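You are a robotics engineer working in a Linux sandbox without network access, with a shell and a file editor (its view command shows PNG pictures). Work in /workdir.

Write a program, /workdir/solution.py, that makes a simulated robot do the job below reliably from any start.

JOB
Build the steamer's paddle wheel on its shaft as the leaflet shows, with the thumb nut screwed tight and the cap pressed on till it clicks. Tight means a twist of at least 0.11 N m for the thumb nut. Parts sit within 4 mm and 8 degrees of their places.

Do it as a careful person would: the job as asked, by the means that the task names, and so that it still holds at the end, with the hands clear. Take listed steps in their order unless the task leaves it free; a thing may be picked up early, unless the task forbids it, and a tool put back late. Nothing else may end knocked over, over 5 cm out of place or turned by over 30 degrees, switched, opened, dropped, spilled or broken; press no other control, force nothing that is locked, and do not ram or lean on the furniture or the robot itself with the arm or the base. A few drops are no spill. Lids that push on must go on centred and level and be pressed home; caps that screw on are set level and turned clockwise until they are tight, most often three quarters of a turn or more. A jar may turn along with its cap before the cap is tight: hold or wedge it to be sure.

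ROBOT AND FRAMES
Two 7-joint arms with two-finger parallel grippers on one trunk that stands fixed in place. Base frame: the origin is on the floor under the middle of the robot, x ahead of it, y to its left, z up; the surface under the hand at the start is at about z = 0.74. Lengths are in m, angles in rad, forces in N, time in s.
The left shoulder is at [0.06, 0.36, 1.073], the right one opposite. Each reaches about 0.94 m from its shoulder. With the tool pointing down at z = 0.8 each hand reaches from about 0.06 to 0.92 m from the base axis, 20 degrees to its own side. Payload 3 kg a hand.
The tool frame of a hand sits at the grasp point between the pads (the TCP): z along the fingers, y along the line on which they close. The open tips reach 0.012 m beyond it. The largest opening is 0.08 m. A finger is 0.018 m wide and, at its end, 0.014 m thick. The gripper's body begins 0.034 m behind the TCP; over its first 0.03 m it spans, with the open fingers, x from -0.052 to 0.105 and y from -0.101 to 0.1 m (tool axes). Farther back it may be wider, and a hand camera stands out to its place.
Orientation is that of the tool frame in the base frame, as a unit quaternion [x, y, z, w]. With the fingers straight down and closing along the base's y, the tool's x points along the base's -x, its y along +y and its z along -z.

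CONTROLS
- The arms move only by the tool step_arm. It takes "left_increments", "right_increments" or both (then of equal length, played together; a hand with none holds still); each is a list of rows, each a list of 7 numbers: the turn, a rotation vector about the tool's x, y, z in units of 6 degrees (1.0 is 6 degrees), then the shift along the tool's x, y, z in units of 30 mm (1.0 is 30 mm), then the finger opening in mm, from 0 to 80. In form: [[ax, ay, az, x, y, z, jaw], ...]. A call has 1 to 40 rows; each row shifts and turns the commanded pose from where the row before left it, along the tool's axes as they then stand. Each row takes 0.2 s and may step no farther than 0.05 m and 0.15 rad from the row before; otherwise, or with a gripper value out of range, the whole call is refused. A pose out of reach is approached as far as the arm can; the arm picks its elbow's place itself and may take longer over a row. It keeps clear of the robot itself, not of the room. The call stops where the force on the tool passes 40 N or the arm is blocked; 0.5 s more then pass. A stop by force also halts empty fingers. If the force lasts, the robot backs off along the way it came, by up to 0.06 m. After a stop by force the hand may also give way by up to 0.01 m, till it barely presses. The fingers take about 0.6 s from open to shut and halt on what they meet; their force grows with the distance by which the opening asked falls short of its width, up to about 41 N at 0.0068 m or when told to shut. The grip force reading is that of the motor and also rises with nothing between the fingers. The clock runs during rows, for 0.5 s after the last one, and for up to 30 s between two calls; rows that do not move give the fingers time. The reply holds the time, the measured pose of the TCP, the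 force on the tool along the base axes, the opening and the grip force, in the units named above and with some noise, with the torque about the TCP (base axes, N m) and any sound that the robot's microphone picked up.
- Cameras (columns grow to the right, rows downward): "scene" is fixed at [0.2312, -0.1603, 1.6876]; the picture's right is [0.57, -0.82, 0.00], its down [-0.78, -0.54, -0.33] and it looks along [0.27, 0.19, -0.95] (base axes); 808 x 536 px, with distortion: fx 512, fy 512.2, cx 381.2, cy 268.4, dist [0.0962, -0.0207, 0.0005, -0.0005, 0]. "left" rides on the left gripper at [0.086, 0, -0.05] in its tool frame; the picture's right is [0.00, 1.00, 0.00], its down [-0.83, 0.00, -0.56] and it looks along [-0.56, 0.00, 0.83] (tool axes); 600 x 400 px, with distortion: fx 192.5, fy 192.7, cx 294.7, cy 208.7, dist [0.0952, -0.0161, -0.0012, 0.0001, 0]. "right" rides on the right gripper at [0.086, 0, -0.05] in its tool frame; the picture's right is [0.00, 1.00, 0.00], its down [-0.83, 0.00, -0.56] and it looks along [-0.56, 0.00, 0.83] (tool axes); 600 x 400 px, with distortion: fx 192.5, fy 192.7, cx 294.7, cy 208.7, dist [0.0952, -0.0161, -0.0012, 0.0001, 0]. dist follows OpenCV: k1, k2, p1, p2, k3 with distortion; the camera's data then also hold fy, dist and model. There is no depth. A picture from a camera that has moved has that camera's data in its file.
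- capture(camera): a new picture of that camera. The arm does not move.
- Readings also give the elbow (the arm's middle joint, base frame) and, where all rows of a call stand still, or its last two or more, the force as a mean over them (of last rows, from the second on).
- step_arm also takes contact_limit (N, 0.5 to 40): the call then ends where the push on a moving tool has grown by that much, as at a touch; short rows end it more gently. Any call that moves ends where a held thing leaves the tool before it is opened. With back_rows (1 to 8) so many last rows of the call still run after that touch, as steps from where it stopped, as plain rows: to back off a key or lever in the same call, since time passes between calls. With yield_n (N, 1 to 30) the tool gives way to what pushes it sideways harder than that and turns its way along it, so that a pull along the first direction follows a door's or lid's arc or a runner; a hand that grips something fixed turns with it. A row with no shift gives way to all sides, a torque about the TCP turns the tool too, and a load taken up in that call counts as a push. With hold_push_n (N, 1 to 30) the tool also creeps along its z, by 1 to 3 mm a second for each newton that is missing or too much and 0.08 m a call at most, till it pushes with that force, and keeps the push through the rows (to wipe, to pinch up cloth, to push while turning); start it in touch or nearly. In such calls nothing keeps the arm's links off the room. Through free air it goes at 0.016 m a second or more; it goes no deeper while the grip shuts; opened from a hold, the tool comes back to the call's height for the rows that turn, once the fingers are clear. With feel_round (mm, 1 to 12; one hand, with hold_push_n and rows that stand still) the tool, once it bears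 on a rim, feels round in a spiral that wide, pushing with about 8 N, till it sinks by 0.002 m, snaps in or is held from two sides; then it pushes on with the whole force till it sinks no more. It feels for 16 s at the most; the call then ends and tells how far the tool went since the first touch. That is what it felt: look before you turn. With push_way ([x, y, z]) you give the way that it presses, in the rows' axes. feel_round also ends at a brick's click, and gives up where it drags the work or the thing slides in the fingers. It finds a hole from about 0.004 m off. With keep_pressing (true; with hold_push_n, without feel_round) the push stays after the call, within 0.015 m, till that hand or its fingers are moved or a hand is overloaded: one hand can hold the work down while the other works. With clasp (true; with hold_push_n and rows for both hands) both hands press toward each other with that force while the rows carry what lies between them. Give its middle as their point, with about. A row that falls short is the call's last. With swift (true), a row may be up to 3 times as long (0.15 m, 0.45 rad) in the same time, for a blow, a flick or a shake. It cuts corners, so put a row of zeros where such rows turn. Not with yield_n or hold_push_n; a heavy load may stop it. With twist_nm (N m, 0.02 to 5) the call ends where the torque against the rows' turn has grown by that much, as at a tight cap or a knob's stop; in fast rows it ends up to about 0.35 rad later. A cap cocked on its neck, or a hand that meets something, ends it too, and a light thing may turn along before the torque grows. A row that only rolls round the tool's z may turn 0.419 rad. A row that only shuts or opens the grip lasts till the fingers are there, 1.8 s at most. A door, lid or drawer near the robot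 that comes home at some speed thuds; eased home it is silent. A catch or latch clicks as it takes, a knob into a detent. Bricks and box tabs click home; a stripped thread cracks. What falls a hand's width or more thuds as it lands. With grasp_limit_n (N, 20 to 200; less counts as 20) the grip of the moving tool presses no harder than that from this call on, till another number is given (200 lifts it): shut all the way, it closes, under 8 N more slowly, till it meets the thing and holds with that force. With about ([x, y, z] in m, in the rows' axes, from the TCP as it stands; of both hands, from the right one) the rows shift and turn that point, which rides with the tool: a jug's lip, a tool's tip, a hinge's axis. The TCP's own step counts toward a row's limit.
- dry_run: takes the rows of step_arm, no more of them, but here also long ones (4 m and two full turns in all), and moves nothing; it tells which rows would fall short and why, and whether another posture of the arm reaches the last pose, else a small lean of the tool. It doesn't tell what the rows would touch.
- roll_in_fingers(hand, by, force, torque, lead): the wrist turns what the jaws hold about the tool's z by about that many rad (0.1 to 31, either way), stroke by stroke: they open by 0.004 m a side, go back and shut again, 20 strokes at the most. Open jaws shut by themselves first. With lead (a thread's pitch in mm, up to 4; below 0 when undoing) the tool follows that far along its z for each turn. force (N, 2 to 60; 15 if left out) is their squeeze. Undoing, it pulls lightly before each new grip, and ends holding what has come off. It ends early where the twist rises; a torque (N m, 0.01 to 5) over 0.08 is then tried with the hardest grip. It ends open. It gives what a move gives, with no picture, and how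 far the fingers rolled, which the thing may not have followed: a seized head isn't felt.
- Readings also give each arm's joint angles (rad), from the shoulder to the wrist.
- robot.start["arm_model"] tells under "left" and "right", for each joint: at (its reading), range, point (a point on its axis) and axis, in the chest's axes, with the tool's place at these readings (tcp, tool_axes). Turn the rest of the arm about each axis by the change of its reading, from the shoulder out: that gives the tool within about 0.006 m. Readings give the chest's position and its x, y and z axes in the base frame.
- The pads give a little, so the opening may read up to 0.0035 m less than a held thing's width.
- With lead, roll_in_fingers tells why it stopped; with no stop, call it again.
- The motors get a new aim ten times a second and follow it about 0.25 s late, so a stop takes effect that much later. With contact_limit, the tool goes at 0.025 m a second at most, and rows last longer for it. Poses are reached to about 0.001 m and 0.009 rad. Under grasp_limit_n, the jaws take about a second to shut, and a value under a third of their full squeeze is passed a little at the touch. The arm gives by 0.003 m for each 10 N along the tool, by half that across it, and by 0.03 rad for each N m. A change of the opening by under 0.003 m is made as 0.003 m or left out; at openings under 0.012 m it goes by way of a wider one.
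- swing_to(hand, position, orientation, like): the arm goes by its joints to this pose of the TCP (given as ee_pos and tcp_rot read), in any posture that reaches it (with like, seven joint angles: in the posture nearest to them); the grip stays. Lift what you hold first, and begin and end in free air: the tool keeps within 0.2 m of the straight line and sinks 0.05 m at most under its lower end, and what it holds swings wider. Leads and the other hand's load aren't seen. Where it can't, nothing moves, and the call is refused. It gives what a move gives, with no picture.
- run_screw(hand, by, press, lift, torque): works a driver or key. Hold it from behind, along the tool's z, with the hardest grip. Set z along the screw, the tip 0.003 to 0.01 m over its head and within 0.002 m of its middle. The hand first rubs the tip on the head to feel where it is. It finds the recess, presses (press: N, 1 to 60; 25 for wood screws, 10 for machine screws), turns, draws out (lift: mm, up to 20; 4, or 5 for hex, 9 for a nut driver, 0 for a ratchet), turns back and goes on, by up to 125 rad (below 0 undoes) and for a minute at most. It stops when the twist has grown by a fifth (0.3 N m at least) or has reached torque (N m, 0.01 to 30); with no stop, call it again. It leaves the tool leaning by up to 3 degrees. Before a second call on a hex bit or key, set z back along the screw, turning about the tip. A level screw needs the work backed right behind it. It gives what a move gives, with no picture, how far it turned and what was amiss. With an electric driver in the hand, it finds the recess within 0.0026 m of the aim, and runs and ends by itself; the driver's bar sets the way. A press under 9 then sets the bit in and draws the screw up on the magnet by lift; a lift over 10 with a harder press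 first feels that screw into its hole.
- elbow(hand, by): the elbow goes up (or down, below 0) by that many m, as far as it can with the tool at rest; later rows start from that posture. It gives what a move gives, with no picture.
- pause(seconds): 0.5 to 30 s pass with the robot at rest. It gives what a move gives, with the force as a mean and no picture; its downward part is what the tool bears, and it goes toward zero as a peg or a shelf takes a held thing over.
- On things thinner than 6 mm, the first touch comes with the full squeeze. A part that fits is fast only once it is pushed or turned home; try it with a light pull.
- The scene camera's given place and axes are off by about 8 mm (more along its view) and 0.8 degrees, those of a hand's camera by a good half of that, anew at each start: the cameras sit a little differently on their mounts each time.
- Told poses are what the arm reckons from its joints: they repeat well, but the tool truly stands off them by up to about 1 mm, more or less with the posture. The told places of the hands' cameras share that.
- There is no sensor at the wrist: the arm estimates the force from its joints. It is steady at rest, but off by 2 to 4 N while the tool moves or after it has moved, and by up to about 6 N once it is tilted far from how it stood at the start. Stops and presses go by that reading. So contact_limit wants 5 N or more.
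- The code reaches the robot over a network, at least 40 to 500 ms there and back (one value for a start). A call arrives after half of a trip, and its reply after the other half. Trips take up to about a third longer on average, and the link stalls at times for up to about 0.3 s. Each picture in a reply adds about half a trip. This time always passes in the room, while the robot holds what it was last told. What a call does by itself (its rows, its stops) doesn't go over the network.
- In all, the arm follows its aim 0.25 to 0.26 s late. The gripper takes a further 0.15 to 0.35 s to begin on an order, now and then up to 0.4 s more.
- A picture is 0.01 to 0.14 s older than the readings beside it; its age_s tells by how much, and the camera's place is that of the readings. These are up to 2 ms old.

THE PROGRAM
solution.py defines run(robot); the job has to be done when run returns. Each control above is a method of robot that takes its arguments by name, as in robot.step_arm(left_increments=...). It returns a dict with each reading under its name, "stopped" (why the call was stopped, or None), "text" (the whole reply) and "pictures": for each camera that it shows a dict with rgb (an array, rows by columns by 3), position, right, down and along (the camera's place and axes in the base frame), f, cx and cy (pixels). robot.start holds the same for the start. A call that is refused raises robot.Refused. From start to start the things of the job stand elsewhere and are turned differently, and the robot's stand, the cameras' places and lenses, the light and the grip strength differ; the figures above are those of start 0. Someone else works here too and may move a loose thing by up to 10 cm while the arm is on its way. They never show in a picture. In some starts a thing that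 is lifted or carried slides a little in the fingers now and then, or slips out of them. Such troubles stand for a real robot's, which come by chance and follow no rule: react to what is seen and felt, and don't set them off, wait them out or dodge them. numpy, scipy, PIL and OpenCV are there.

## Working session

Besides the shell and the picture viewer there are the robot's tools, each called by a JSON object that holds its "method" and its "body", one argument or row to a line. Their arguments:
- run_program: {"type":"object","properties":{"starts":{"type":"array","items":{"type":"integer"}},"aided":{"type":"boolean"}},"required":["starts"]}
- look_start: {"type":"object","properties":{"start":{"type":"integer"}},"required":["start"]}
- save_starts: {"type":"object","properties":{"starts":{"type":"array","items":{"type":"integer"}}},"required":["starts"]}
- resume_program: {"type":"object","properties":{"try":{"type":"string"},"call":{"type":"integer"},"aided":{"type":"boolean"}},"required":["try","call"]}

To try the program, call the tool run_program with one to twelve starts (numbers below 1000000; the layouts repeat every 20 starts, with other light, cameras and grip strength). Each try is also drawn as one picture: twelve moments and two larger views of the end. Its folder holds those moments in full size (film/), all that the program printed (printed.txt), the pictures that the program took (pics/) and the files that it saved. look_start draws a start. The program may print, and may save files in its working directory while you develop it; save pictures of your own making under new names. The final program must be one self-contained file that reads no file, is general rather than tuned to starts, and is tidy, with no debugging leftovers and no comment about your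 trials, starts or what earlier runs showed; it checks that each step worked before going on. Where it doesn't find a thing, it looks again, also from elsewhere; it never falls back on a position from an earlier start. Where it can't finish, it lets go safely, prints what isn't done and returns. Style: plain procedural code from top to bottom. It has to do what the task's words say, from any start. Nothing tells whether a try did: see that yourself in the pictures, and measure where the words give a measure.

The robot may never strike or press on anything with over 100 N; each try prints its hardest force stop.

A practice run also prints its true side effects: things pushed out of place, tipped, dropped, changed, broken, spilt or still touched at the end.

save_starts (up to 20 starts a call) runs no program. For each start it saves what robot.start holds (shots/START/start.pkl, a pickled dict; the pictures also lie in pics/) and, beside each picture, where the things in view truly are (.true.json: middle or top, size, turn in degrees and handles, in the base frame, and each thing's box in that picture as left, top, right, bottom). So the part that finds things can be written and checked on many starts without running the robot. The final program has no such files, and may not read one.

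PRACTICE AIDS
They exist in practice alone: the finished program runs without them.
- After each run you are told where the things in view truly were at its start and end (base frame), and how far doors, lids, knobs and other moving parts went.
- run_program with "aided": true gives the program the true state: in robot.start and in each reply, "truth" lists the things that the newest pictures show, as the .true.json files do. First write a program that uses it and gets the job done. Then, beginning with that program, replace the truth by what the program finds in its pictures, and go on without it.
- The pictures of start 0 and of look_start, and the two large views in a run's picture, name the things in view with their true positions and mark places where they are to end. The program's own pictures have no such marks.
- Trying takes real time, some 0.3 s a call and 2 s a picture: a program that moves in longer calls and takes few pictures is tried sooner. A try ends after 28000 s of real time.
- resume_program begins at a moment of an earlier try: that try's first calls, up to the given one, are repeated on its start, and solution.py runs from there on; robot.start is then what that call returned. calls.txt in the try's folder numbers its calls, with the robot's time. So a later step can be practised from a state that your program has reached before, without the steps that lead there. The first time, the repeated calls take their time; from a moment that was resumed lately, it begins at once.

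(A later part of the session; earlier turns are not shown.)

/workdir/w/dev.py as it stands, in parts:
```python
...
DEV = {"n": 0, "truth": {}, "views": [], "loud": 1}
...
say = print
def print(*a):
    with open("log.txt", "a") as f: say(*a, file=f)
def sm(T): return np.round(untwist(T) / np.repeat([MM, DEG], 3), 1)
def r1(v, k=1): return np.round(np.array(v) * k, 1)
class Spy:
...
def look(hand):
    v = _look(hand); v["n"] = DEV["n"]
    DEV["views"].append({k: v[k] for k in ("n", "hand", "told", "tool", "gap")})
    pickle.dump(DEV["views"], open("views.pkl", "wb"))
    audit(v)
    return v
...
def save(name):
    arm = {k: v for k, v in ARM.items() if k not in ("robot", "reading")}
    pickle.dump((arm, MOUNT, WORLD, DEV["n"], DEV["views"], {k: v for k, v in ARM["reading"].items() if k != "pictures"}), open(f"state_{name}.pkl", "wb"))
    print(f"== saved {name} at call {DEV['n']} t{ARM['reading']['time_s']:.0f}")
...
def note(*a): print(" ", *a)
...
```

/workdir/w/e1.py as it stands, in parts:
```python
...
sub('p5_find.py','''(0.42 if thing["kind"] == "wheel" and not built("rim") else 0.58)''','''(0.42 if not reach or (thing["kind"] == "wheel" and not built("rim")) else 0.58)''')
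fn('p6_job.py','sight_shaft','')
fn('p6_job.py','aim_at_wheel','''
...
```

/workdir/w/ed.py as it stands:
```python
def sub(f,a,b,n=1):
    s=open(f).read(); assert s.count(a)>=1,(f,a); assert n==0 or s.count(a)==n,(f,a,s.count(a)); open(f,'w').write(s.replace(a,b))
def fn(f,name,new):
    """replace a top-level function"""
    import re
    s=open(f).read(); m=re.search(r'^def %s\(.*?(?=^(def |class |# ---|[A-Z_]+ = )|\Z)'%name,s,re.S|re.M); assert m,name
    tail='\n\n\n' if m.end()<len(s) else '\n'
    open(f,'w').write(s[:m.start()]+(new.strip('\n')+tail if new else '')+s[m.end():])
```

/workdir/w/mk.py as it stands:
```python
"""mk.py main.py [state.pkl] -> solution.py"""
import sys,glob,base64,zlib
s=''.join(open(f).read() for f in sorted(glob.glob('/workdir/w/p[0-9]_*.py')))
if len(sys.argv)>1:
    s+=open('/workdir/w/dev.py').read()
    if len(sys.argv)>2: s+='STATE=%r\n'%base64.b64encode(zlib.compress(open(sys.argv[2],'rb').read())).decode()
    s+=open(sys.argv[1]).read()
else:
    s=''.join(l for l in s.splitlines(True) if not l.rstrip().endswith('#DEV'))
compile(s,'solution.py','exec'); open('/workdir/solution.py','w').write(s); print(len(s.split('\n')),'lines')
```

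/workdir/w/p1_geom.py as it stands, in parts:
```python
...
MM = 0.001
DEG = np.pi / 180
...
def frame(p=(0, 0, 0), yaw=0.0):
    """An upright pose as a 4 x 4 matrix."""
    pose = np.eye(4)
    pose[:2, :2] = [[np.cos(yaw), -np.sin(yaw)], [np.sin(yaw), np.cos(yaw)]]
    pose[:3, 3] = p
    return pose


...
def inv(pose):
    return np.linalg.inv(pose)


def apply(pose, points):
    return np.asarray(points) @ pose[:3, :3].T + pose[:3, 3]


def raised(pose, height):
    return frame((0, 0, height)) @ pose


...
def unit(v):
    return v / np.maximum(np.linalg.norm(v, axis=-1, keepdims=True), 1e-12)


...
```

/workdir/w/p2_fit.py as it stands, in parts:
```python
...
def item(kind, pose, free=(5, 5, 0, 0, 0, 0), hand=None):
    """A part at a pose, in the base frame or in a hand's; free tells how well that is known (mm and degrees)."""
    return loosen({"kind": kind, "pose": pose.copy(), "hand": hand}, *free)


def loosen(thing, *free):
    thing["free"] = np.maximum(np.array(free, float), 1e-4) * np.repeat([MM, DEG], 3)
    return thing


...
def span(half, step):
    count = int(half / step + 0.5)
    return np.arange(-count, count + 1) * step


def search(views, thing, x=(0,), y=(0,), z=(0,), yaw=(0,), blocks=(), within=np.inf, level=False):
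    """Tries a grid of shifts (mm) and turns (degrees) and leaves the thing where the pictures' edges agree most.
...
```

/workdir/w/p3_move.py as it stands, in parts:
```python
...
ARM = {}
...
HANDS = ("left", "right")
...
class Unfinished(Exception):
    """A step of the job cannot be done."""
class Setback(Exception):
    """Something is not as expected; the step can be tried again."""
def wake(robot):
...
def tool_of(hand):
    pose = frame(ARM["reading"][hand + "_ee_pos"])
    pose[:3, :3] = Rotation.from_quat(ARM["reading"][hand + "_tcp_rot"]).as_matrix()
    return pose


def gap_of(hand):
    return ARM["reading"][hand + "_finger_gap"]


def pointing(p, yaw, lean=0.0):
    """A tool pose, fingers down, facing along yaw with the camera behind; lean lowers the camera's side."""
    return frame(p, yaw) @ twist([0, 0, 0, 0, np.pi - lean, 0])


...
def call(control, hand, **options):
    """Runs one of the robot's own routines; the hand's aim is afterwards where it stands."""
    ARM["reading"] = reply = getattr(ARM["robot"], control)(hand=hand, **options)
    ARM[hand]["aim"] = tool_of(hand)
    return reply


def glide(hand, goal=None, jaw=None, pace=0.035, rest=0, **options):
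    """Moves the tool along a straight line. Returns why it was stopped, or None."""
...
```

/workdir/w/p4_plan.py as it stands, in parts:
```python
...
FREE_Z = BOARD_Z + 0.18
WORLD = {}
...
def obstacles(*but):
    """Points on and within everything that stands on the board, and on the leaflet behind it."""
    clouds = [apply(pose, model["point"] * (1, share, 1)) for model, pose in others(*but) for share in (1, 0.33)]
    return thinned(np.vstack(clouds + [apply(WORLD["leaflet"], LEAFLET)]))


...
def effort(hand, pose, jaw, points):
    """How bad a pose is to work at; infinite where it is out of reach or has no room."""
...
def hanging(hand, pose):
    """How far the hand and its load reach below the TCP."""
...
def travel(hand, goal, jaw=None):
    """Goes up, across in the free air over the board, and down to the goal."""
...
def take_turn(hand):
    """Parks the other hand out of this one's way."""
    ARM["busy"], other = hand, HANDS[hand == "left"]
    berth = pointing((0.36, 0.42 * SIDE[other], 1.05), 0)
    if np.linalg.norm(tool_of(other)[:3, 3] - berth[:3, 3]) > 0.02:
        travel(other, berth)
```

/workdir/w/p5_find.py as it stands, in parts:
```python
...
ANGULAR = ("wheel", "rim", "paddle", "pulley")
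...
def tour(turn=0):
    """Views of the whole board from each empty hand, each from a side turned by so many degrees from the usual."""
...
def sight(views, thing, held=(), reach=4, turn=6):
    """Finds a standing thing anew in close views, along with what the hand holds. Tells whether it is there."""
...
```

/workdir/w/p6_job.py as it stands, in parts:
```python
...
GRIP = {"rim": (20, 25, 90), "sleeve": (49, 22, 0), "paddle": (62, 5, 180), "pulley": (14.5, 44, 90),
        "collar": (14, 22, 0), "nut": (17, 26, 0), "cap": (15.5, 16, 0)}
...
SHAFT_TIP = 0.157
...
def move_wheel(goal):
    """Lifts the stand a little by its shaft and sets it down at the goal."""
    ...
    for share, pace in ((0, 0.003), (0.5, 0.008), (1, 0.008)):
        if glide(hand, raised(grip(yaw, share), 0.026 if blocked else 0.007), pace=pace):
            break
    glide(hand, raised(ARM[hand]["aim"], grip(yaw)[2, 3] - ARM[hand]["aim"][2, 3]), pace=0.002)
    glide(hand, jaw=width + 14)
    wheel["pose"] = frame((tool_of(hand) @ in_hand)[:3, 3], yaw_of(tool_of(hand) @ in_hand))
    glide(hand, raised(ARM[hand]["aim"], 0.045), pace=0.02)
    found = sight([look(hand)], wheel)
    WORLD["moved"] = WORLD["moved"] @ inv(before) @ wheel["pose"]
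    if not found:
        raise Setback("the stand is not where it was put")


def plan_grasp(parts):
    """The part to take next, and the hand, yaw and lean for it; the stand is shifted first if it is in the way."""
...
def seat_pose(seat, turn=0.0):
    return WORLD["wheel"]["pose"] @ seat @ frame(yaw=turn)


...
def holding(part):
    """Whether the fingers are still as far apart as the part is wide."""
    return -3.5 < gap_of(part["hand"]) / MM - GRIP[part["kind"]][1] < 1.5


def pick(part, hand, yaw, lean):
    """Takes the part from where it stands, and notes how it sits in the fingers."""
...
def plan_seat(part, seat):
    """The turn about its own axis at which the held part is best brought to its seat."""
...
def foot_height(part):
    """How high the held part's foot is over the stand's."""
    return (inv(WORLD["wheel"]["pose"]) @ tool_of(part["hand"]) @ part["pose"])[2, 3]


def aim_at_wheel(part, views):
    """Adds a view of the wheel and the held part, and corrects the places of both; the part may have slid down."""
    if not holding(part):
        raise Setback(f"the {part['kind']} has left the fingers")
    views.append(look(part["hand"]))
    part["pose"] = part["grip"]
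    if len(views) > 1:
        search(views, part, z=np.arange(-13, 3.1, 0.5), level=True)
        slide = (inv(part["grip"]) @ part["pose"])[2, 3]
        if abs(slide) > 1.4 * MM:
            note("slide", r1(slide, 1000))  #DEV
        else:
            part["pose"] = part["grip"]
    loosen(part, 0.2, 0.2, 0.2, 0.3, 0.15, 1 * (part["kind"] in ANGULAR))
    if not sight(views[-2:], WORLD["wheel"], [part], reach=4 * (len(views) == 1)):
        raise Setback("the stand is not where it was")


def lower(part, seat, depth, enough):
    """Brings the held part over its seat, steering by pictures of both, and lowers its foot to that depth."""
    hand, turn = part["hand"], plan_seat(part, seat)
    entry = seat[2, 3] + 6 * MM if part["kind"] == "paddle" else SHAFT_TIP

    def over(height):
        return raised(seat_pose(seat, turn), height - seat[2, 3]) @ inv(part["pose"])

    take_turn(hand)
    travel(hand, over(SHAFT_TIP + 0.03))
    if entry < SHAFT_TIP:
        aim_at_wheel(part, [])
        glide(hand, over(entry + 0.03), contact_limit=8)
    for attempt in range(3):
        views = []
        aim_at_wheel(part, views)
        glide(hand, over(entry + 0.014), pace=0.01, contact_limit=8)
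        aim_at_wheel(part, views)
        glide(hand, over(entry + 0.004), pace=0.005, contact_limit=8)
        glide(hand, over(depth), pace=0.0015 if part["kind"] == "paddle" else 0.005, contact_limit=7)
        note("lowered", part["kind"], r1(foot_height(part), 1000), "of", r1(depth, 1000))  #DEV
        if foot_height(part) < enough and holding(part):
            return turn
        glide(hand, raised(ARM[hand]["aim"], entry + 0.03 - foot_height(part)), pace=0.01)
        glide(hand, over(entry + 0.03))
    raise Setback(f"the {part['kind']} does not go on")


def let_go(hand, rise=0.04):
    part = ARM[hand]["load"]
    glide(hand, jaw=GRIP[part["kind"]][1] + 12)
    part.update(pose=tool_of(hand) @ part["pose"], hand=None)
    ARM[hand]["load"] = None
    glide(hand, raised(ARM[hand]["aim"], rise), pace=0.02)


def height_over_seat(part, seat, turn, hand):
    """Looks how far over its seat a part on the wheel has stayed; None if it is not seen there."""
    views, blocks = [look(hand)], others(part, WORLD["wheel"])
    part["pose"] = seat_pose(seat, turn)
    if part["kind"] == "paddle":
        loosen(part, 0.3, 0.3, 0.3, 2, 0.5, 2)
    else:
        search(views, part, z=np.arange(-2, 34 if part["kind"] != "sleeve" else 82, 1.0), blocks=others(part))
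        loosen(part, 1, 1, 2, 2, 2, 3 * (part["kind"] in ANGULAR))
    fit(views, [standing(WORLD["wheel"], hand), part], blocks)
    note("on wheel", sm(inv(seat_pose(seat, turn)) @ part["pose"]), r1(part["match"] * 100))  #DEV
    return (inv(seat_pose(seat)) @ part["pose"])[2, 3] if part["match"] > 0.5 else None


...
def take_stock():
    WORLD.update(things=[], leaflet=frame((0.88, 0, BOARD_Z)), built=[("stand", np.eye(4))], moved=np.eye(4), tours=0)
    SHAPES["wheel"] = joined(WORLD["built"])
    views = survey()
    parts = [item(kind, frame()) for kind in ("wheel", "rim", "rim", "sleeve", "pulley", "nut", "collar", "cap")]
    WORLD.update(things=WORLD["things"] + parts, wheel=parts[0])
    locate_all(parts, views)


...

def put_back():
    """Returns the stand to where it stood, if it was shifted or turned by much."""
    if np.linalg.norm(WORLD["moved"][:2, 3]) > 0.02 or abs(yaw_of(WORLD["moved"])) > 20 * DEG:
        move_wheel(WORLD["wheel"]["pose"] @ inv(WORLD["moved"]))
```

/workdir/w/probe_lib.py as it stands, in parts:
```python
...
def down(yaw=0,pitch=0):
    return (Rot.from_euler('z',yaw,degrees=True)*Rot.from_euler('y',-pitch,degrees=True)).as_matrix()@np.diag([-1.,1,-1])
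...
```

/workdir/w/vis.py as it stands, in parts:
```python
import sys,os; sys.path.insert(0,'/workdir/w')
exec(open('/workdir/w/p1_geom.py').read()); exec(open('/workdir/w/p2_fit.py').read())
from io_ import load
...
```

```bash
cd /workdir/w; cat > e2.py <<'E'
from ed import *
fn('p6_job.py','aim_at_wheel','''
def aim_at_wheel(part, views):
    """Adds a view of the wheel and the held part, and corrects the places of both; the part may have slid down."""
    if not holding(part):
        raise Setback(f"the {part['kind']} has left the fingers")
    views.append(look(part["hand"]))
    part["pose"] = part["grip"]
    if len(views) > 1:
        search(views, part, z=np.arange(-13, 3.1, 0.5), level=True)
    slid = abs((inv(part["grip"]) @ part["pose"])[2, 3]) > 1.4 * MM
    if slid: note("slide", sm(inv(part["grip"]) @ part["pose"]))  #DEV
    if not slid:
        part["pose"] = part["grip"]
    if part["kind"] == "paddle" and (slid or part["fallen"]):
        loosen(part, 1.5, 0.2, 1, 0.3, 1.5, 1)
    else:
        loosen(part, 0.2, 0.2, 0.2 + slid, 0.3, 0.15 + slid, 1 * (part["kind"] in ANGULAR))
    if not sight(views[-2:], WORLD["wheel"], [part], reach=4 * (len(views) == 1)):
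        raise Setback("the stand is not where it was")


def let_go(hand, rise=0.04):
    part = ARM[hand]["load"]
    glide(hand, jaw=min(80, gap_of(hand) / MM + 13))
    part.update(pose=tool_of(hand) @ part["pose"], hand=None)
    ARM[hand]["load"] = None
    glide(hand, raised(ARM[hand]["aim"], rise), pace=0.02)


def set_down(hand):
    """Lowers the hand's load onto the clearest spot of the board that it reaches, and lets go of it there."""
    part, points = ARM[hand]["load"], obstacles()
    level = pointing((0, 0, 0), 0) if part["pose"][2, 2] > -0.9 else inv(part["pose"])
    spots = apply(WORLD["board"]["pose"], [(x, y, 0) for x in span(0.1, 0.02) for y in span(0.26, 0.02)])
    clear = cKDTree(points[:, :2]).query(spots[:, :2])[0]
    poses = [frame(spot, yaw) @ frame((0, 0, hanging(hand, level) - level[2, 3])) @ level
             for spot in spots[np.argsort(-clear)] for yaw in span(150, 30) * DEG]
    goal = next((pose for pose in poses if effort(hand, pose, 60, points) < 2), None)
    if goal is None:
        raise Unfinished(f"there is no room to put the {part['kind']} down")
    take_turn(hand)
    travel(hand, raised(goal, 0.02))
    glide(hand, raised(goal, -0.004), pace=0.0015, contact_limit=5)
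    let_go(hand)
''')
s=open('p6_job.py').read(); i=s.rindex('def let_go'); j=s.index('def height_over_seat'); open('p6_job.py','w').write(s[:i]+s[j:])
fn('p6_job.py','lower','''
def lower(part, seat, depth, enough):
    """Brings the held part over its seat, steering by pictures of both, and lowers its foot to that depth.

    If it bears on something, it is tried a little nearer and farther, as the camera judges that least well.
    """
    hand, turn, high = part["hand"], plan_seat(part, seat), SHAFT_TIP + 0.03
    entry = seat[2, 3] + 6 * MM if part["kind"] == "paddle" else SHAFT_TIP

    def over(height, nudge=0.0):
        pose = raised(seat_pose(seat, turn), height - seat[2, 3]) @ inv(part["pose"])
        return frame(nudge * unit(pose[:3, 0] * (1, 1, 0))) @ pose

    take_turn(hand)
    travel(hand, over(high))
    for nudge in np.array([0, 0, 1, -1, 2, -2]) * (1.2 if part["kind"] == "paddle" else 0.7) * MM:
        views = []
        for height, pace in [(entry + 0.03, 0.035)] * (entry < SHAFT_TIP) + [(entry + 0.014, 0.01), (entry + 0.004, 0.005)]:
            aim_at_wheel(part, views)
            glide(hand, over(height, nudge), pace=pace, contact_limit=8)
        for limit in (7, 14):
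            glide(hand, over(depth, nudge), pace=0.0015, contact_limit=limit)
            note("lowered", part["kind"], r1(foot_height(part), 1000), "of", r1(depth, 1000), "nudge", r1(nudge, 1000))  #DEV
            if not enough < foot_height(part) < entry - 3 * MM:
                break
        if foot_height(part) < enough and holding(part):
            return turn
        glide(hand, raised(ARM[hand]["aim"], high - foot_height(part)), pace=0.015)
    set_down(hand)
    raise Setback(f"the {part['kind']} does not go on")
''')
sub('p2_fit.py','"pose": pose.copy(), "hand": hand}','"pose": pose.copy(), "hand": hand, "fallen": False}')
sub('p6_job.py','''    WORLD["moved"] = WORLD["moved"] @ inv(before) @ wheel["pose"]
    if not found''','''    WORLD["shifted"] = WORLD["shifted"] + (wheel["pose"] - before)[:3, 3] * (1, 1, 0)
    if not found''')
sub('p6_job.py','''                WORLD["moved"] = WORLD["moved"] @ inv(before) @ wheel["pose"]
''','''                t = [call("pause", hand, seconds=1)[hand + "_ft_torque"][2] for _ in "abc"]; glide(hand, jaw=38); note("twist", r1(t, 100), r1([call("pause", hand, seconds=1)[hand + "_ft_torque"][2] for _ in "abc"], 100))  #DEV
''')
sub('p6_job.py','moved=np.eye(4)','shifted=np.zeros(3)')
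fn('p6_job.py','put_back','''
def put_back():
    """Returns the stand to where it stood, if it had to be shifted far."""
    if np.linalg.norm(WORLD["shifted"]) > 0.03:
        move_wheel(frame(-WORLD["shifted"]) @ WORLD["wheel"]["pose"])
''')
E
python3 e2.py
sed -i 's/t = \[call("pause", hand, seconds=1)\[hand + "_ft_torque"\]\[2\] for _ in "abc"\]; glide(hand, jaw=38); note("twist", r1(t, 100), r1(\[call("pause", hand, seconds=1)\[hand + "_ft_torque"\]\[2\] for _ in "abc"\], 100))/t = twist_now(hand); glide(hand, jaw=38); note("twist", t, twist_now(hand))/' p6_job.py
cat >> dev.py <<'E'
def twist_now(hand): return r1([ARM["robot"].r.pause(seconds=1)[hand + "_ft_torque"][2] for _ in "ab"], 100) + 0 * DEV.update(n=DEV["n"] + 2).__sizeof__()
def drop_at(hand, goal, share):
    """carry toward the goal and open the fingers on the way"""
    start = ARM[hand]["aim"]; top = raised(start, max(0, FREE_Z + hanging(hand, start) - start[2, 3]))
    part = ARM[hand]["load"]
    if share < 0: glide(hand, raised(top, share * 0.12), pace=0.045)
    else:
        glide(hand, top, pace=0.045); glide(hand, frame((goal - top[:3, 3]) * (share, share, 0)) @ top)
    at = tool_of(hand) @ part["pose"]
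    glide(hand, jaw=GRIP[part["kind"]][1] + 6, rest=2)
    part.update(pose=at, hand=None); ARM[hand]["load"] = None
    return at
E
cat > m7.py <<'E'

def run(robot):
    wake(Spy(robot)); DEV['loud']=0; rng=np.random.default_rng(int(robot.start['left_ee_pos'][0]*1e4)+int(robot.start['right_ee_pos'][2]*1e4)); log=[]
    try:
        take_stock(); save('stock')
        for rnd,kinds in enumerate((('paddle','sleeve','nut'),('paddle','cap','collar'),('paddle','pulley','rim'))):
            drops=[]
            for kind in kinds:
                try:
                    parts=[t for t in WORLD['things'] if t['kind']==kind]
                    if kind=='paddle': parts=[parts[i] for i in rng.permutation(len(parts))[:3]]
                    part,hand,yaw,lean=plan_grasp(parts); pick(part,hand,yaw,lean); share=rng.uniform(-0.3,0.8)
                    at=drop_at(hand,WORLD['wheel']['pose'][:3,3],share); drops.append((kind,at,share))
                    WORLD['things']=[t for t in WORLD['things'] if t is not part]
                except (Setback,Unfinished) as e:
                    print('skip',kind,repr(e))
                    for h in HANDS:
                        if ARM[h]['load']: let_go(h)
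            n0=len(DEV['views']); seen=[]
            _l=globals()['look']
            def spy(h):
                v=_l(h); seen.extend(DEV['last'] or []); return v
            globals()['look']=spy; tour(); globals()['look']=_l
            log.append({'drops':drops,'views':[v['n'] for v in DEV['views'][n0:]],'truth':seen}); pickle.dump(log,open('drops.pkl','wb')); save(f'r{rnd}')
    except Exception:
        import traceback; say(traceback.format_exc()[-500:])
E
python3 mk.py m7.py
```

```text
1439 lines
```

{"method": "run_program", "body": {
  "starts": [300,301,302,303,304,305,306,307,308,309,310,311],
  "aided": true
}}

```text
start 300: the program ran to its end; ended at 340 s after 182 calls; force stops 0; side effects: none; picture: runs/024_start300/film.png
truly, at the start (base frame, m): wheel shaft stand middle [0.503, 0.006, 0.827], turned -45.0 degrees; wheel rim middle [0.465, 0.251, 0.758], turned -93.0 degrees; wheel rim middle [0.608, 0.236, 0.758], turned -83.0 degrees; spacer sleeve middle [0.514, 0.104, 0.773], turned 153.0 degrees; paddle board middle [0.432, -0.166, 0.787], turned -93.0 degrees; paddle board middle [0.492, -0.169, 0.787], turned -93.0 degrees; paddle board middle [0.552, -0.172, 0.787], turned -93.0 degrees; paddle board middle [0.612, -0.175, 0.787], turned -93.0 degrees; paddle board middle [0.429, -0.238, 0.787], turned -93.0 degrees; paddle board middle [0.489, -0.241, 0.787], turned -93.0 degrees; paddle board middle [0.549, -0.244, 0.787], turned -93.0 degrees; paddle board middle [0.609, -0.247, 0.787], turned -93.0 degrees; belt pulley middle [0.652, 0.052, 0.755], turned 120.0 degrees; thrust collar middle [0.398, 0.072, 0.754], turned -35.0 degrees; thumb nut middle [0.614, -0.131, 0.756], turned -5.0 degrees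; shaft cap middle [0.582, 0.128, 0.757], turned -81.0 degrees
truly, at the end (base frame, m): wheel shaft stand middle [0.503, 0.006, 0.827], turned -45.0 degrees; wheel rim middle [0.465, 0.25, 0.758], turned -93.0 degrees; wheel rim middle [0.608, 0.236, 0.758], turned -83.0 degrees; spacer sleeve middle [0.512, 0.085, 0.773], turned 153.0 degrees; paddle board middle [0.432, -0.166, 0.787], turned -93.0 degrees; paddle board middle [0.492, -0.169, 0.787], turned -93.0 degrees; paddle board middle [0.477, -0.035, 0.765], turned -106.0 degrees; paddle board middle [0.612, -0.175, 0.787], turned -93.0 degrees; paddle board middle [0.429, -0.238, 0.787], turned -93.0 degrees; paddle board middle [0.456, -0.058, 0.751], turned -93.0 degrees; paddle board middle [0.519, -0.08, 0.785], turned -93.0 degrees; paddle board middle [0.609, -0.247, 0.787], turned -93.0 degrees; belt pulley middle [0.652, 0.052, 0.755], turned 119.0 degrees; thrust collar middle [0.422, 0.057, 0.754], turned -35.0 degrees; thumb nut middle [0.614, -0.131, 0.756], turned -5.0 degrees; shaft cap middle [0.57, 0.089, 0.757], turned 93.0 degrees

start 301: the program ran to its end; ended at 372 s after 212 calls; force stops 0; side effects: none; picture: runs/024_start301/film.png
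truly, at the start (base frame, m): wheel shaft stand middle [0.634, 0.162, 0.827], turned 9.0 degrees; wheel rim middle [0.472, 0.377, 0.758], turned -89.0 degrees; wheel rim middle [0.64, 0.369, 0.758], turned 79.0 degrees; spacer sleeve middle [0.472, 0.252, 0.773], turned -21.0 degrees; paddle board middle [0.509, -0.06, 0.787], turned -89.0 degrees; paddle board middle [0.569, -0.059, 0.787], turned -89.0 degrees; paddle board middle [0.629, -0.059, 0.787], turned -89.0 degrees; paddle board middle [0.689, -0.058, 0.787], turned -89.0 degrees; paddle board middle [0.51, -0.132, 0.787], turned -89.0 degrees; paddle board middle [0.57, -0.131, 0.787], turned -89.0 degrees; paddle board middle [0.63, -0.131, 0.787], turned -89.0 degrees; paddle board middle [0.69, -0.13, 0.787], turned -89.0 degrees; belt pulley middle [0.487, 0.092, 0.755], turned 146.0 degrees; thrust collar middle [0.642, 0.246, 0.754], turned 14.0 degrees; thumb nut middle [0.464, 0.157, 0.756], turned -10.0 degrees; shaft cap middle [0.524, 0.16, 0.757], turned -133.0 degrees
truly, at the end (base frame, m): wheel shaft stand middle [0.628, 0.147, 0.827], turned 9.0 degrees; wheel rim middle [0.472, 0.377, 0.758], turned -89.0 degrees; wheel rim middle [0.64, 0.36, 0.758], turned 79.0 degrees; spacer sleeve middle [0.516, 0.227, 0.773], turned -21.0 degrees; paddle board middle [0.509, -0.06, 0.787], turned -89.0 degrees; paddle board middle [0.569, -0.059, 0.787], turned -89.0 degrees; paddle board middle [0.629, -0.059, 0.787], turned -89.0 degrees; paddle board middle [0.735, -0.073, 0.751], turned -156.0 degrees; paddle board middle [0.51, -0.132, 0.787], turned -89.0 degrees; paddle board middle [0.57, -0.131, 0.787], turned -89.0 degrees; paddle board middle [0.651, -0.13, 0.759], turned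 -89.0 degrees; paddle board middle [0.705, -0.129, 0.785], turned -89.0 degrees; belt pulley middle [0.487, 0.092, 0.755], turned 146.0 degrees; thrust collar middle [0.641, 0.245, 0.754], turned 14.0 degrees; thumb nut middle [0.577, 0.124, 0.762], turned -89.0 degrees; shaft cap middle [0.426, 0.142, 0.748], turned 143.0 degrees

start 302: the program ran to its end; ended at 302 s after 181 calls; force stops 0; side effects: none; picture: runs/024_start302/film.png
truly, at the start (base frame, m): wheel shaft stand middle [0.455, -0.045, 0.827], turned -118.0 degrees; wheel rim middle [0.379, 0.13, 0.758], turned 30.0 degrees; wheel rim middle [0.569, 0.177, 0.758], turned -86.0 degrees; spacer sleeve middle [0.379, -0.166, 0.773], turned -144.0 degrees; paddle board middle [0.37, -0.214, 0.787], turned -96.0 degrees; paddle board middle [0.43, -0.22, 0.787], turned -96.0 degrees; paddle board middle [0.49, -0.227, 0.787], turned -96.0 degrees; paddle board middle [0.549, -0.233, 0.787], turned -96.0 degrees; paddle board middle [0.363, -0.286, 0.787], turned -96.0 degrees; paddle board middle [0.422, -0.292, 0.787], turned -96.0 degrees; paddle board middle [0.482, -0.298, 0.787], turned -96.0 degrees; paddle board middle [0.542, -0.305, 0.787], turned -96.0 degrees; belt pulley middle [0.345, -0.105, 0.755], turned -10.0 degrees; thrust collar middle [0.547, -0.144, 0.754], turned -123.0 degrees; thumb nut middle [0.608, -0.043, 0.756], turned -174.0 degrees; shaft cap middle [0.426, -0.165, 0.757], turned 136.0 degrees
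truly, at the end (base frame, m): wheel shaft stand middle [0.455, -0.045, 0.827], turned -118.0 degrees; wheel rim middle [0.379, 0.13, 0.758], turned 30.0 degrees; wheel rim middle [0.568, 0.177, 0.758], turned -86.0 degrees; spacer sleeve middle [0.389, -0.15, 0.773], turned -144.0 degrees; paddle board middle [0.37, -0.214, 0.787], turned -96.0 degrees; paddle board middle [0.43, -0.22, 0.787], turned -96.0 degrees; paddle board middle [0.49, -0.227, 0.787], turned -96.0 degrees; paddle board middle [0.599, -0.247, 0.751], turned -104.0 degrees; paddle board middle [0.363, -0.286, 0.787], turned -96.0 degrees; paddle board middle [0.404, -0.119, 0.751], turned -95.0 degrees; paddle board middle [0.482, -0.298, 0.787], turned -96.0 degrees; paddle board middle [0.517, -0.231, 0.793], turned -96.0 degrees; belt pulley middle [0.345, -0.105, 0.755], turned -11.0 degrees; thrust collar middle [0.516, -0.111, 0.754], turned -123.0 degrees; thumb nut middle [0.585, -0.044, 0.756], turned -174.0 degrees; shaft cap middle [0.426, -0.165, 0.757], turned 136.0 degrees

start 303: the program ran to its end; ended at 307 s after 187 calls; force stops 0; side effects: none; picture: runs/024_start303/film.png
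truly, at the start (base frame, m): wheel shaft stand middle [0.569, -0.021, 0.827], turned 83.0 degrees; wheel rim middle [0.547, 0.192, 0.758], turned -90.0 degrees; wheel rim middle [0.701, 0.197, 0.758], turned -6.0 degrees; spacer sleeve middle [0.708, -0.092, 0.773], turned -114.0 degrees; paddle board middle [0.535, -0.226, 0.787], turned -90.0 degrees; paddle board middle [0.595, -0.226, 0.787], turned -90.0 degrees; paddle board middle [0.655, -0.226, 0.787], turned -90.0 degrees; paddle board middle [0.715, -0.226, 0.787], turned -90.0 degrees; paddle board middle [0.535, -0.298, 0.787], turned -90.0 degrees; paddle board middle [0.595, -0.298, 0.787], turned -90.0 degrees; paddle board middle [0.655, -0.298, 0.787], turned -90.0 degrees; paddle board middle [0.715, -0.298, 0.787], turned -90.0 degrees; belt pulley middle [0.739, 0.055, 0.755], turned -14.0 degrees; thrust collar middle [0.751, -0.071, 0.754], turned -29.0 degrees; thumb nut middle [0.652, -0.026, 0.756], turned -105.0 degrees; shaft cap middle [0.503, 0.073, 0.757], turned 127.0 degrees
truly, at the end (base frame, m): wheel shaft stand middle [0.569, -0.021, 0.827], turned 83.0 degrees; wheel rim middle [0.547, 0.192, 0.758], turned -90.0 degrees; wheel rim middle [0.701, 0.197, 0.758], turned -5.0 degrees; spacer sleeve middle [0.684, -0.08, 0.773], turned -115.0 degrees; paddle board middle [0.535, -0.226, 0.787], turned -90.0 degrees; paddle board middle [0.595, -0.226, 0.787], turned -90.0 degrees; paddle board middle [0.655, -0.226, 0.787], turned -90.0 degrees; paddle board middle [0.715, -0.226, 0.787], turned -90.0 degrees; paddle board middle [0.535, -0.298, 0.787], turned -90.0 degrees; paddle board middle [0.613, -0.298, 0.784], turned -90.0 degrees; paddle board middle [0.687,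 -0.297, 0.765], turned -90.0 degrees; paddle board middle [0.734, -0.298, 0.783], turned -90.0 degrees; belt pulley middle [0.661, -0.023, 0.755], turned -20.0 degrees; thrust collar middle [0.745, -0.07, 0.754], turned -29.0 degrees; thumb nut middle [0.627, -0.037, 0.756], turned -136.0 degrees; shaft cap middle [0.577, 0.072, 0.757], turned 126.0 degrees

start 304: the program ran to its end; ended at 290 s after 180 calls; force stops 0; side effects: none; picture: runs/024_start304/film.png
truly, at the start (base frame, m): wheel shaft stand middle [0.743, -0.043, 0.827], turned 11.0 degrees; wheel rim middle [0.553, 0.188, 0.758], turned -91.0 degrees; wheel rim middle [0.735, 0.171, 0.758], turned 86.0 degrees; spacer sleeve middle [0.542, -0.133, 0.773], turned -124.0 degrees; paddle board middle [0.534, -0.23, 0.787], turned -91.0 degrees; paddle board middle [0.594, -0.231, 0.787], turned -91.0 degrees; paddle board middle [0.654, -0.232, 0.787], turned -91.0 degrees; paddle board middle [0.714, -0.233, 0.787], turned -91.0 degrees; paddle board middle [0.533, -0.302, 0.787], turned -91.0 degrees; paddle board middle [0.593, -0.303, 0.787], turned -91.0 degrees; paddle board middle [0.653, -0.304, 0.787], turned -91.0 degrees; paddle board middle [0.713, -0.305, 0.787], turned -91.0 degrees; belt pulley middle [0.503, 0.063, 0.755], turned -132.0 degrees; thrust collar middle [0.641, 0.043, 0.754], turned 148.0 degrees; thumb nut middle [0.593, 0.029, 0.756], turned -74.0 degrees; shaft cap middle [0.751, -0.267, 0.757], turned -20.0 degrees
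truly, at the end (base frame, m): wheel shaft stand middle [0.743, -0.043, 0.827], turned 11.0 degrees; wheel rim middle [0.553, 0.188, 0.758], turned -91.0 degrees; wheel rim middle [0.735, 0.171, 0.758], turned 86.0 degrees; spacer sleeve middle [0.585, -0.113, 0.773], turned -124.0 degrees; paddle board middle [0.534, -0.23, 0.787], turned -91.0 degrees; paddle board middle [0.594, -0.231, 0.787], turned -91.0 degrees; paddle board middle [0.654, -0.232, 0.787], turned -91.0 degrees; paddle board middle [0.714, -0.233, 0.787], turned -91.0 degrees; paddle board middle [0.61, -0.145, 0.766], turned -1.0 degrees; paddle board middle [0.593, -0.303, 0.787], turned -91.0 degrees; paddle board middle [0.653, -0.304, 0.787], turned -91.0 degrees; paddle board middle [0.721, -0.233, 0.793], turned -91.0 degrees; belt pulley middle [0.552, 0.088, 0.755], turned -120.0 degrees; thrust collar middle [0.659, 0.027, 0.754], turned 148.0 degrees; thumb nut middle [0.688, -0.021, 0.762], turned 162.0 degrees; shaft cap middle [0.751, -0.267, 0.757], turned -20.0 degrees

start 305: the program ran to its end; ended at 331 s after 180 calls; force stops 0; side effects: none; picture: runs/024_start305/film.png
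truly, at the start (base frame, m): wheel shaft stand middle [0.612, 0.141, 0.827], turned 5.0 degrees; wheel rim middle [0.416, 0.377, 0.758], turned 138.0 degrees; wheel rim middle [0.625, 0.312, 0.758], turned 8.0 degrees; spacer sleeve middle [0.401, 0.169, 0.773], turned 71.0 degrees; paddle board middle [0.435, -0.026, 0.787], turned -90.0 degrees; paddle board middle [0.495, -0.026, 0.787], turned -90.0 degrees; paddle board middle [0.555, -0.026, 0.787], turned -90.0 degrees; paddle board middle [0.615, -0.026, 0.787], turned -90.0 degrees; paddle board middle [0.435, -0.098, 0.787], turned -90.0 degrees; paddle board middle [0.495, -0.098, 0.787], turned -90.0 degrees; paddle board middle [0.555, -0.098, 0.787], turned -90.0 degrees; paddle board middle [0.615, -0.098, 0.787], turned -90.0 degrees; belt pulley middle [0.395, 0.05, 0.755], turned 145.0 degrees; thrust collar middle [0.404, 0.211, 0.754], turned -118.0 degrees; thumb nut middle [0.662, -0.012, 0.756], turned -77.0 degrees; shaft cap middle [0.441, 0.147, 0.757], turned -50.0 degrees
truly, at the end (base frame, m): wheel shaft stand middle [0.612, 0.141, 0.827], turned 5.0 degrees; wheel rim middle [0.416, 0.377, 0.758], turned 138.0 degrees; wheel rim middle [0.644, 0.282, 0.759], turned -43.0 degrees; spacer sleeve middle [0.509, 0.155, 0.773], turned 71.0 degrees; paddle board middle [0.435, -0.026, 0.787], turned -90.0 degrees; paddle board middle [0.495, -0.026, 0.787], turned -90.0 degrees; paddle board middle [0.555, -0.026, 0.787], turned -90.0 degrees; paddle board middle [0.632, -0.026, 0.784], turned -90.0 degrees; paddle board middle [0.435, -0.098, 0.787], turned -90.0 degrees; paddle board middle [0.504, -0.027, 0.774], turned -44.0 degrees; paddle board middle [0.598, -0.033, 0.773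], turned -90.0 degrees; paddle board middle [0.615, -0.098, 0.787], turned -90.0 degrees; belt pulley middle [0.423, 0.062, 0.755], turned 145.0 degrees; thrust collar middle [0.432, 0.202, 0.754], turned -118.0 degrees; thumb nut middle [0.662, -0.012, 0.756], turned -77.0 degrees; shaft cap middle [0.441, 0.148, 0.757], turned -50.0 degrees

start 306: the program ran to its end; ended at 384 s after 200 calls; force stops 0; side effects: none; picture: runs/024_start306/film.png
truly, at the start (base frame, m): wheel shaft stand middle [0.638, 0.084, 0.827], turned -88.0 degrees; wheel rim middle [0.602, 0.252, 0.758], turned -94.0 degrees; wheel rim middle [0.763, 0.216, 0.758], turned -88.0 degrees; spacer sleeve middle [0.773, 0.1, 0.773], turned -59.0 degrees; paddle board middle [0.563, -0.164, 0.787], turned -94.0 degrees; paddle board middle [0.623, -0.168, 0.787], turned -94.0 degrees; paddle board middle [0.683, -0.172, 0.787], turned -94.0 degrees; paddle board middle [0.742, -0.176, 0.787], turned -94.0 degrees; paddle board middle [0.558, -0.236, 0.787], turned -94.0 degrees; paddle board middle [0.618, -0.24, 0.787], turned -94.0 degrees; paddle board middle [0.678, -0.244, 0.787], turned -94.0 degrees; paddle board middle [0.738, -0.248, 0.787], turned -94.0 degrees; belt pulley middle [0.785, -0.076, 0.755], turned 8.0 degrees; thrust collar middle [0.73, -0.091, 0.754], turned -147.0 degrees; thumb nut middle [0.548, -0.006, 0.756], turned 31.0 degrees; shaft cap middle [0.623, -0.012, 0.757], turned -65.0 degrees
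truly, at the end (base frame, m): wheel shaft stand middle [0.638, 0.084, 0.827], turned -88.0 degrees; wheel rim middle [0.602, 0.145, 0.771], turned -80.0 degrees; wheel rim middle [0.763, 0.216, 0.758], turned -88.0 degrees; spacer sleeve middle [0.768, 0.099, 0.773], turned -59.0 degrees; paddle board middle [0.563, -0.164, 0.787], turned -94.0 degrees; paddle board middle [0.607, -0.167, 0.785], turned -94.0 degrees; paddle board middle [0.683, -0.172, 0.787], turned -94.0 degrees; paddle board middle [0.742, -0.176, 0.787], turned -94.0 degrees; paddle board middle [0.558, -0.236, 0.787], turned -94.0 degrees; paddle board middle [0.589, -0.07, 0.751], turned -94.0 degrees; paddle board middle [0.646, -0.186, 0.759], turned 176.0 degrees; paddle board middle [0.713, -0.09, 0.772], turned -94.0 degrees; belt pulley middle [0.705, 0.011, 0.755], turned 8.0 degrees; thrust collar middle [0.715, -0.056, 0.754], turned -146.0 degrees; thumb nut middle [0.548, -0.005, 0.756], turned 31.0 degrees; shaft cap middle [0.527, 0.053, 0.757], turned -11.0 degrees

start 307: the program ran to its end; ended at 326 s after 200 calls; force stops 0; side effects: none; picture: runs/024_start307/film.png
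truly, at the start (base frame, m): wheel shaft stand middle [0.462, 0.002, 0.827], turned 10.0 degrees; wheel rim middle [0.503, 0.247, 0.758], turned -90.0 degrees; wheel rim middle [0.647, 0.239, 0.758], turned -80.0 degrees; spacer sleeve middle [0.571, 0.068, 0.773], turned 3.0 degrees; paddle board middle [0.49, -0.171, 0.787], turned -90.0 degrees; paddle board middle [0.55, -0.171, 0.787], turned -90.0 degrees; paddle board middle [0.61, -0.171, 0.787], turned -90.0 degrees; paddle board middle [0.67, -0.171, 0.787], turned -90.0 degrees; paddle board middle [0.49, -0.243, 0.787], turned -90.0 degrees; paddle board middle [0.55, -0.243, 0.787], turned -90.0 degrees; paddle board middle [0.61, -0.243, 0.787], turned -90.0 degrees; paddle board middle [0.67, -0.243, 0.787], turned -90.0 degrees; belt pulley middle [0.557, 0.012, 0.755], turned -179.0 degrees; thrust collar middle [0.625, -0.09, 0.754], turned -134.0 degrees; thumb nut middle [0.507, -0.095, 0.756], turned 161.0 degrees; shaft cap middle [0.475, 0.153, 0.757], turned -29.0 degrees
truly, at the end (base frame, m): wheel shaft stand middle [0.462, 0.002, 0.827], turned 10.0 degrees; wheel rim middle [0.484, 0.13, 0.768], turned -90.0 degrees; wheel rim middle [0.647, 0.239, 0.758], turned -80.0 degrees; spacer sleeve middle [0.52, 0.053, 0.76], turned -59.0 degrees; paddle board middle [0.471, -0.171, 0.783], turned -90.0 degrees; paddle board middle [0.501, -0.136, 0.756], turned 86.0 degrees; paddle board middle [0.61, -0.171, 0.787], turned -90.0 degrees; paddle board middle [0.67, -0.171, 0.787], turned -90.0 degrees; paddle board middle [0.49, -0.243, 0.787], turned -90.0 degrees; paddle board middle [0.529, -0.181, 0.759], turned -90.0 degrees; paddle board middle [0.61, -0.243, 0.787], turned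 -90.0 degrees; paddle board middle [0.659, -0.243, 0.786], turned -90.0 degrees; belt pulley middle [0.546, 0.013, 0.755], turned -180.0 degrees; thrust collar middle [0.566, -0.055, 0.754], turned -134.0 degrees; thumb nut middle [0.523, -0.103, 0.762], turned -114.0 degrees; shaft cap middle [0.48, 0.087, 0.757], turned -27.0 degrees

start 308: the program ran to its end; ended at 387 s after 190 calls; force stops 0; side effects: none; picture: runs/024_start308/film.png
truly, at the start (base frame, m): wheel shaft stand middle [0.524, 0.158, 0.827], turned -39.0 degrees; wheel rim middle [0.495, 0.398, 0.758], turned -154.0 degrees; wheel rim middle [0.683, 0.392, 0.758], turned -78.0 degrees; spacer sleeve middle [0.654, 0.099, 0.773], turned -179.0 degrees; paddle board middle [0.543, -0.024, 0.787], turned -88.0 degrees; paddle board middle [0.603, -0.022, 0.787], turned -88.0 degrees; paddle board middle [0.663, -0.019, 0.787], turned -88.0 degrees; paddle board middle [0.723, -0.017, 0.787], turned -88.0 degrees; paddle board middle [0.545, -0.096, 0.787], turned -88.0 degrees; paddle board middle [0.605, -0.094, 0.787], turned -88.0 degrees; paddle board middle [0.665, -0.091, 0.787], turned -88.0 degrees; paddle board middle [0.725, -0.089, 0.787], turned -88.0 degrees; belt pulley middle [0.752, 0.126, 0.755], turned 94.0 degrees; thrust collar middle [0.664, 0.215, 0.754], turned -172.0 degrees; thumb nut middle [0.502, 0.263, 0.756], turned 36.0 degrees; shaft cap middle [0.551, 0.029, 0.757], turned 8.0 degrees
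truly, at the end (base frame, m): wheel shaft stand middle [0.524, 0.158, 0.827], turned -39.0 degrees; wheel rim middle [0.495, 0.398, 0.758], turned -154.0 degrees; wheel rim middle [0.56, 0.224, 0.771], turned -78.0 degrees; spacer sleeve middle [0.557, 0.142, 0.788], turned -179.0 degrees; paddle board middle [0.543, -0.024, 0.787], turned -88.0 degrees; paddle board middle [0.603, -0.022, 0.787], turned -88.0 degrees; paddle board middle [0.663, -0.019, 0.787], turned -88.0 degrees; paddle board middle [0.68, 0.167, 0.766], turned 6.0 degrees; paddle board middle [0.545, -0.096, 0.787], turned -88.0 degrees; paddle board middle [0.605, -0.094, 0.787], turned -88.0 degrees; paddle board middle [0.528, 0.046, 0.751], turned -26.0 degrees; paddle board middle [0.657, 0.044, 0.751], turned -90.0 degrees; belt pulley middle [0.752, 0.126, 0.755], turned 94.0 degrees; thrust collar middle [0.625, 0.199, 0.754], turned -172.0 degrees; thumb nut middle [0.507, 0.242, 0.757], turned 35.0 degrees; shaft cap middle [0.551, 0.022, 0.757], turned 5.0 degrees

start 309: the program ran to its end; ended at 332 s after 192 calls; force stops 0; side effects: none; picture: runs/024_start309/film.png
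truly, at the start (base frame, m): wheel shaft stand middle [0.501, 0.01, 0.827], turned 26.0 degrees; wheel rim middle [0.497, 0.231, 0.758], turned -71.0 degrees; wheel rim middle [0.706, 0.238, 0.758], turned -166.0 degrees; spacer sleeve middle [0.526, 0.11, 0.773], turned 128.0 degrees; paddle board middle [0.531, -0.193, 0.787], turned -91.0 degrees; paddle board middle [0.591, -0.194, 0.787], turned -91.0 degrees; paddle board middle [0.651, -0.195, 0.787], turned -91.0 degrees; paddle board middle [0.711, -0.195, 0.787], turned -91.0 degrees; paddle board middle [0.53, -0.265, 0.787], turned -91.0 degrees; paddle board middle [0.59, -0.266, 0.787], turned -91.0 degrees; paddle board middle [0.65, -0.267, 0.787], turned -91.0 degrees; paddle board middle [0.71, -0.267, 0.787], turned -91.0 degrees; belt pulley middle [0.619, 0.051, 0.755], turned -85.0 degrees; thrust collar middle [0.498, -0.089, 0.754], turned 31.0 degrees; thumb nut middle [0.599, -0.032, 0.756], turned -89.0 degrees; shaft cap middle [0.672, -0.062, 0.757], turned -4.0 degrees
truly, at the end (base frame, m): wheel shaft stand middle [0.501, 0.01, 0.827], turned 26.0 degrees; wheel rim middle [0.501, 0.112, 0.766], turned -70.0 degrees; wheel rim middle [0.706, 0.238, 0.758], turned -166.0 degrees; spacer sleeve middle [0.508, 0.038, 0.788], turned 126.0 degrees; paddle board middle [0.531, -0.193, 0.787], turned -91.0 degrees; paddle board middle [0.591, -0.194, 0.787], turned -91.0 degrees; paddle board middle [0.603, -0.081, 0.751], turned -91.0 degrees; paddle board middle [0.711, -0.195, 0.787], turned -91.0 degrees; paddle board middle [0.53, -0.265, 0.787], turned -91.0 degrees; paddle board middle [0.569, -0.265, 0.782], turned -91.0 degrees; paddle board middle [0.618, -0.264, 0.765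], turned -93.0 degrees; paddle board middle [0.666, -0.116, 0.751], turned -7.0 degrees; belt pulley middle [0.579, 0.036, 0.755], turned -85.0 degrees; thrust collar middle [0.499, -0.033, 0.769], turned 31.0 degrees; thumb nut middle [0.552, -0.012, 0.761], turned -108.0 degrees; shaft cap middle [0.614, -0.016, 0.757], turned 73.0 degrees

start 310: the program ran to its end; ended at 322 s after 180 calls; force stops 0; side effects: none; picture: runs/024_start310/film.png
truly, at the start (base frame, m): wheel shaft stand middle [0.707, -0.039, 0.827], turned -153.0 degrees; wheel rim middle [0.623, 0.214, 0.758], turned -95.0 degrees; wheel rim middle [0.766, 0.192, 0.758], turned -85.0 degrees; spacer sleeve middle [0.776, -0.143, 0.773], turned 36.0 degrees; paddle board middle [0.571, -0.201, 0.787], turned -95.0 degrees; paddle board middle [0.631, -0.207, 0.787], turned -95.0 degrees; paddle board middle [0.691, -0.213, 0.787], turned -95.0 degrees; paddle board middle [0.75, -0.218, 0.787], turned -95.0 degrees; paddle board middle [0.564, -0.273, 0.787], turned -95.0 degrees; paddle board middle [0.624, -0.279, 0.787], turned -95.0 degrees; paddle board middle [0.684, -0.284, 0.787], turned -95.0 degrees; paddle board middle [0.744, -0.29, 0.787], turned -95.0 degrees; belt pulley middle [0.562, 0.003, 0.755], turned -140.0 degrees; thrust collar middle [0.68, 0.082, 0.754], turned -37.0 degrees; thumb nut middle [0.553, 0.069, 0.756], turned -119.0 degrees; shaft cap middle [0.672, -0.156, 0.757], turned -38.0 degrees
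truly, at the end (base frame, m): wheel shaft stand middle [0.707, -0.039, 0.827], turned -153.0 degrees; wheel rim middle [0.623, 0.214, 0.758], turned -95.0 degrees; wheel rim middle [0.736, 0.079, 0.767], turned -85.0 degrees; spacer sleeve middle [0.775, -0.143, 0.773], turned 36.0 degrees; paddle board middle [0.571, -0.201, 0.787], turned -95.0 degrees; paddle board middle [0.631, -0.207, 0.787], turned -95.0 degrees; paddle board middle [0.691, -0.213, 0.787], turned -95.0 degrees; paddle board middle [0.75, -0.218, 0.787], turned -95.0 degrees; paddle board middle [0.533, -0.27, 0.757], turned -96.0 degrees; paddle board middle [0.593, -0.277, 0.764], turned -94.0 degrees; paddle board middle [0.662, -0.105, 0.751], turned -96.0 degrees; paddle board middle [0.729, -0.325, 0.77], turned 85.0 degrees; belt pulley middle [0.668, -0.029, 0.77], turned -141.0 degrees; thrust collar middle [0.664, 0.031, 0.754], turned -45.0 degrees; thumb nut middle [0.554, 0.069, 0.756], turned -119.0 degrees; shaft cap middle [0.672, -0.156, 0.757], turned -38.0 degrees

start 311: the program ran to its end; ended at 318 s after 196 calls; force stops 0; side effects: none; picture: runs/024_start311/film.png
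truly, at the start (base frame, m): wheel shaft stand middle [0.507, 0.0, 0.827], turned -62.0 degrees; wheel rim middle [0.437, 0.179, 0.758], turned -11.0 degrees; wheel rim middle [0.641, 0.234, 0.758], turned -80.0 degrees; spacer sleeve middle [0.692, -0.065, 0.773], turned 31.0 degrees; paddle board middle [0.485, -0.176, 0.787], turned -90.0 degrees; paddle board middle [0.545, -0.176, 0.787], turned -90.0 degrees; paddle board middle [0.605, -0.176, 0.787], turned -90.0 degrees; paddle board middle [0.665, -0.176, 0.787], turned -90.0 degrees; paddle board middle [0.485, -0.248, 0.787], turned -90.0 degrees; paddle board middle [0.545, -0.248, 0.787], turned -90.0 degrees; paddle board middle [0.605, -0.248, 0.787], turned -90.0 degrees; paddle board middle [0.665, -0.248, 0.787], turned -90.0 degrees; belt pulley middle [0.654, 0.029, 0.755], turned -43.0 degrees; thrust collar middle [0.668, 0.096, 0.754], turned -163.0 degrees; thumb nut middle [0.599, -0.046, 0.756], turned -36.0 degrees; shaft cap middle [0.712, 0.041, 0.757], turned -133.0 degrees
truly, at the end (base frame, m): wheel shaft stand middle [0.507, 0.0, 0.827], turned -62.0 degrees; wheel rim middle [0.464, 0.113, 0.758], turned -11.0 degrees; wheel rim middle [0.641, 0.234, 0.758], turned -80.0 degrees; spacer sleeve middle [0.646, -0.049, 0.773], turned 31.0 degrees; paddle board middle [0.452, -0.176, 0.757], turned -90.0 degrees; paddle board middle [0.545, -0.176, 0.787], turned -90.0 degrees; paddle board middle [0.605, -0.176, 0.787], turned -90.0 degrees; paddle board middle [0.572, -0.159, 0.774], turned 91.0 degrees; paddle board middle [0.485, -0.248, 0.787], turned -90.0 degrees; paddle board middle [0.505, -0.174, 0.764], turned -91.0 degrees; paddle board middle [0.605, -0.248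, 0.787], turned -90.0 degrees; paddle board middle [0.641, -0.292, 0.768], turned 90.0 degrees; belt pulley middle [0.654, 0.03, 0.755], turned -43.0 degrees; thrust collar middle [0.544, 0.022, 0.769], turned -163.0 degrees; thumb nut middle [0.592, -0.042, 0.756], turned -36.0 degrees; shaft cap middle [0.561, -0.006, 0.757], turned 156.0 degrees
```

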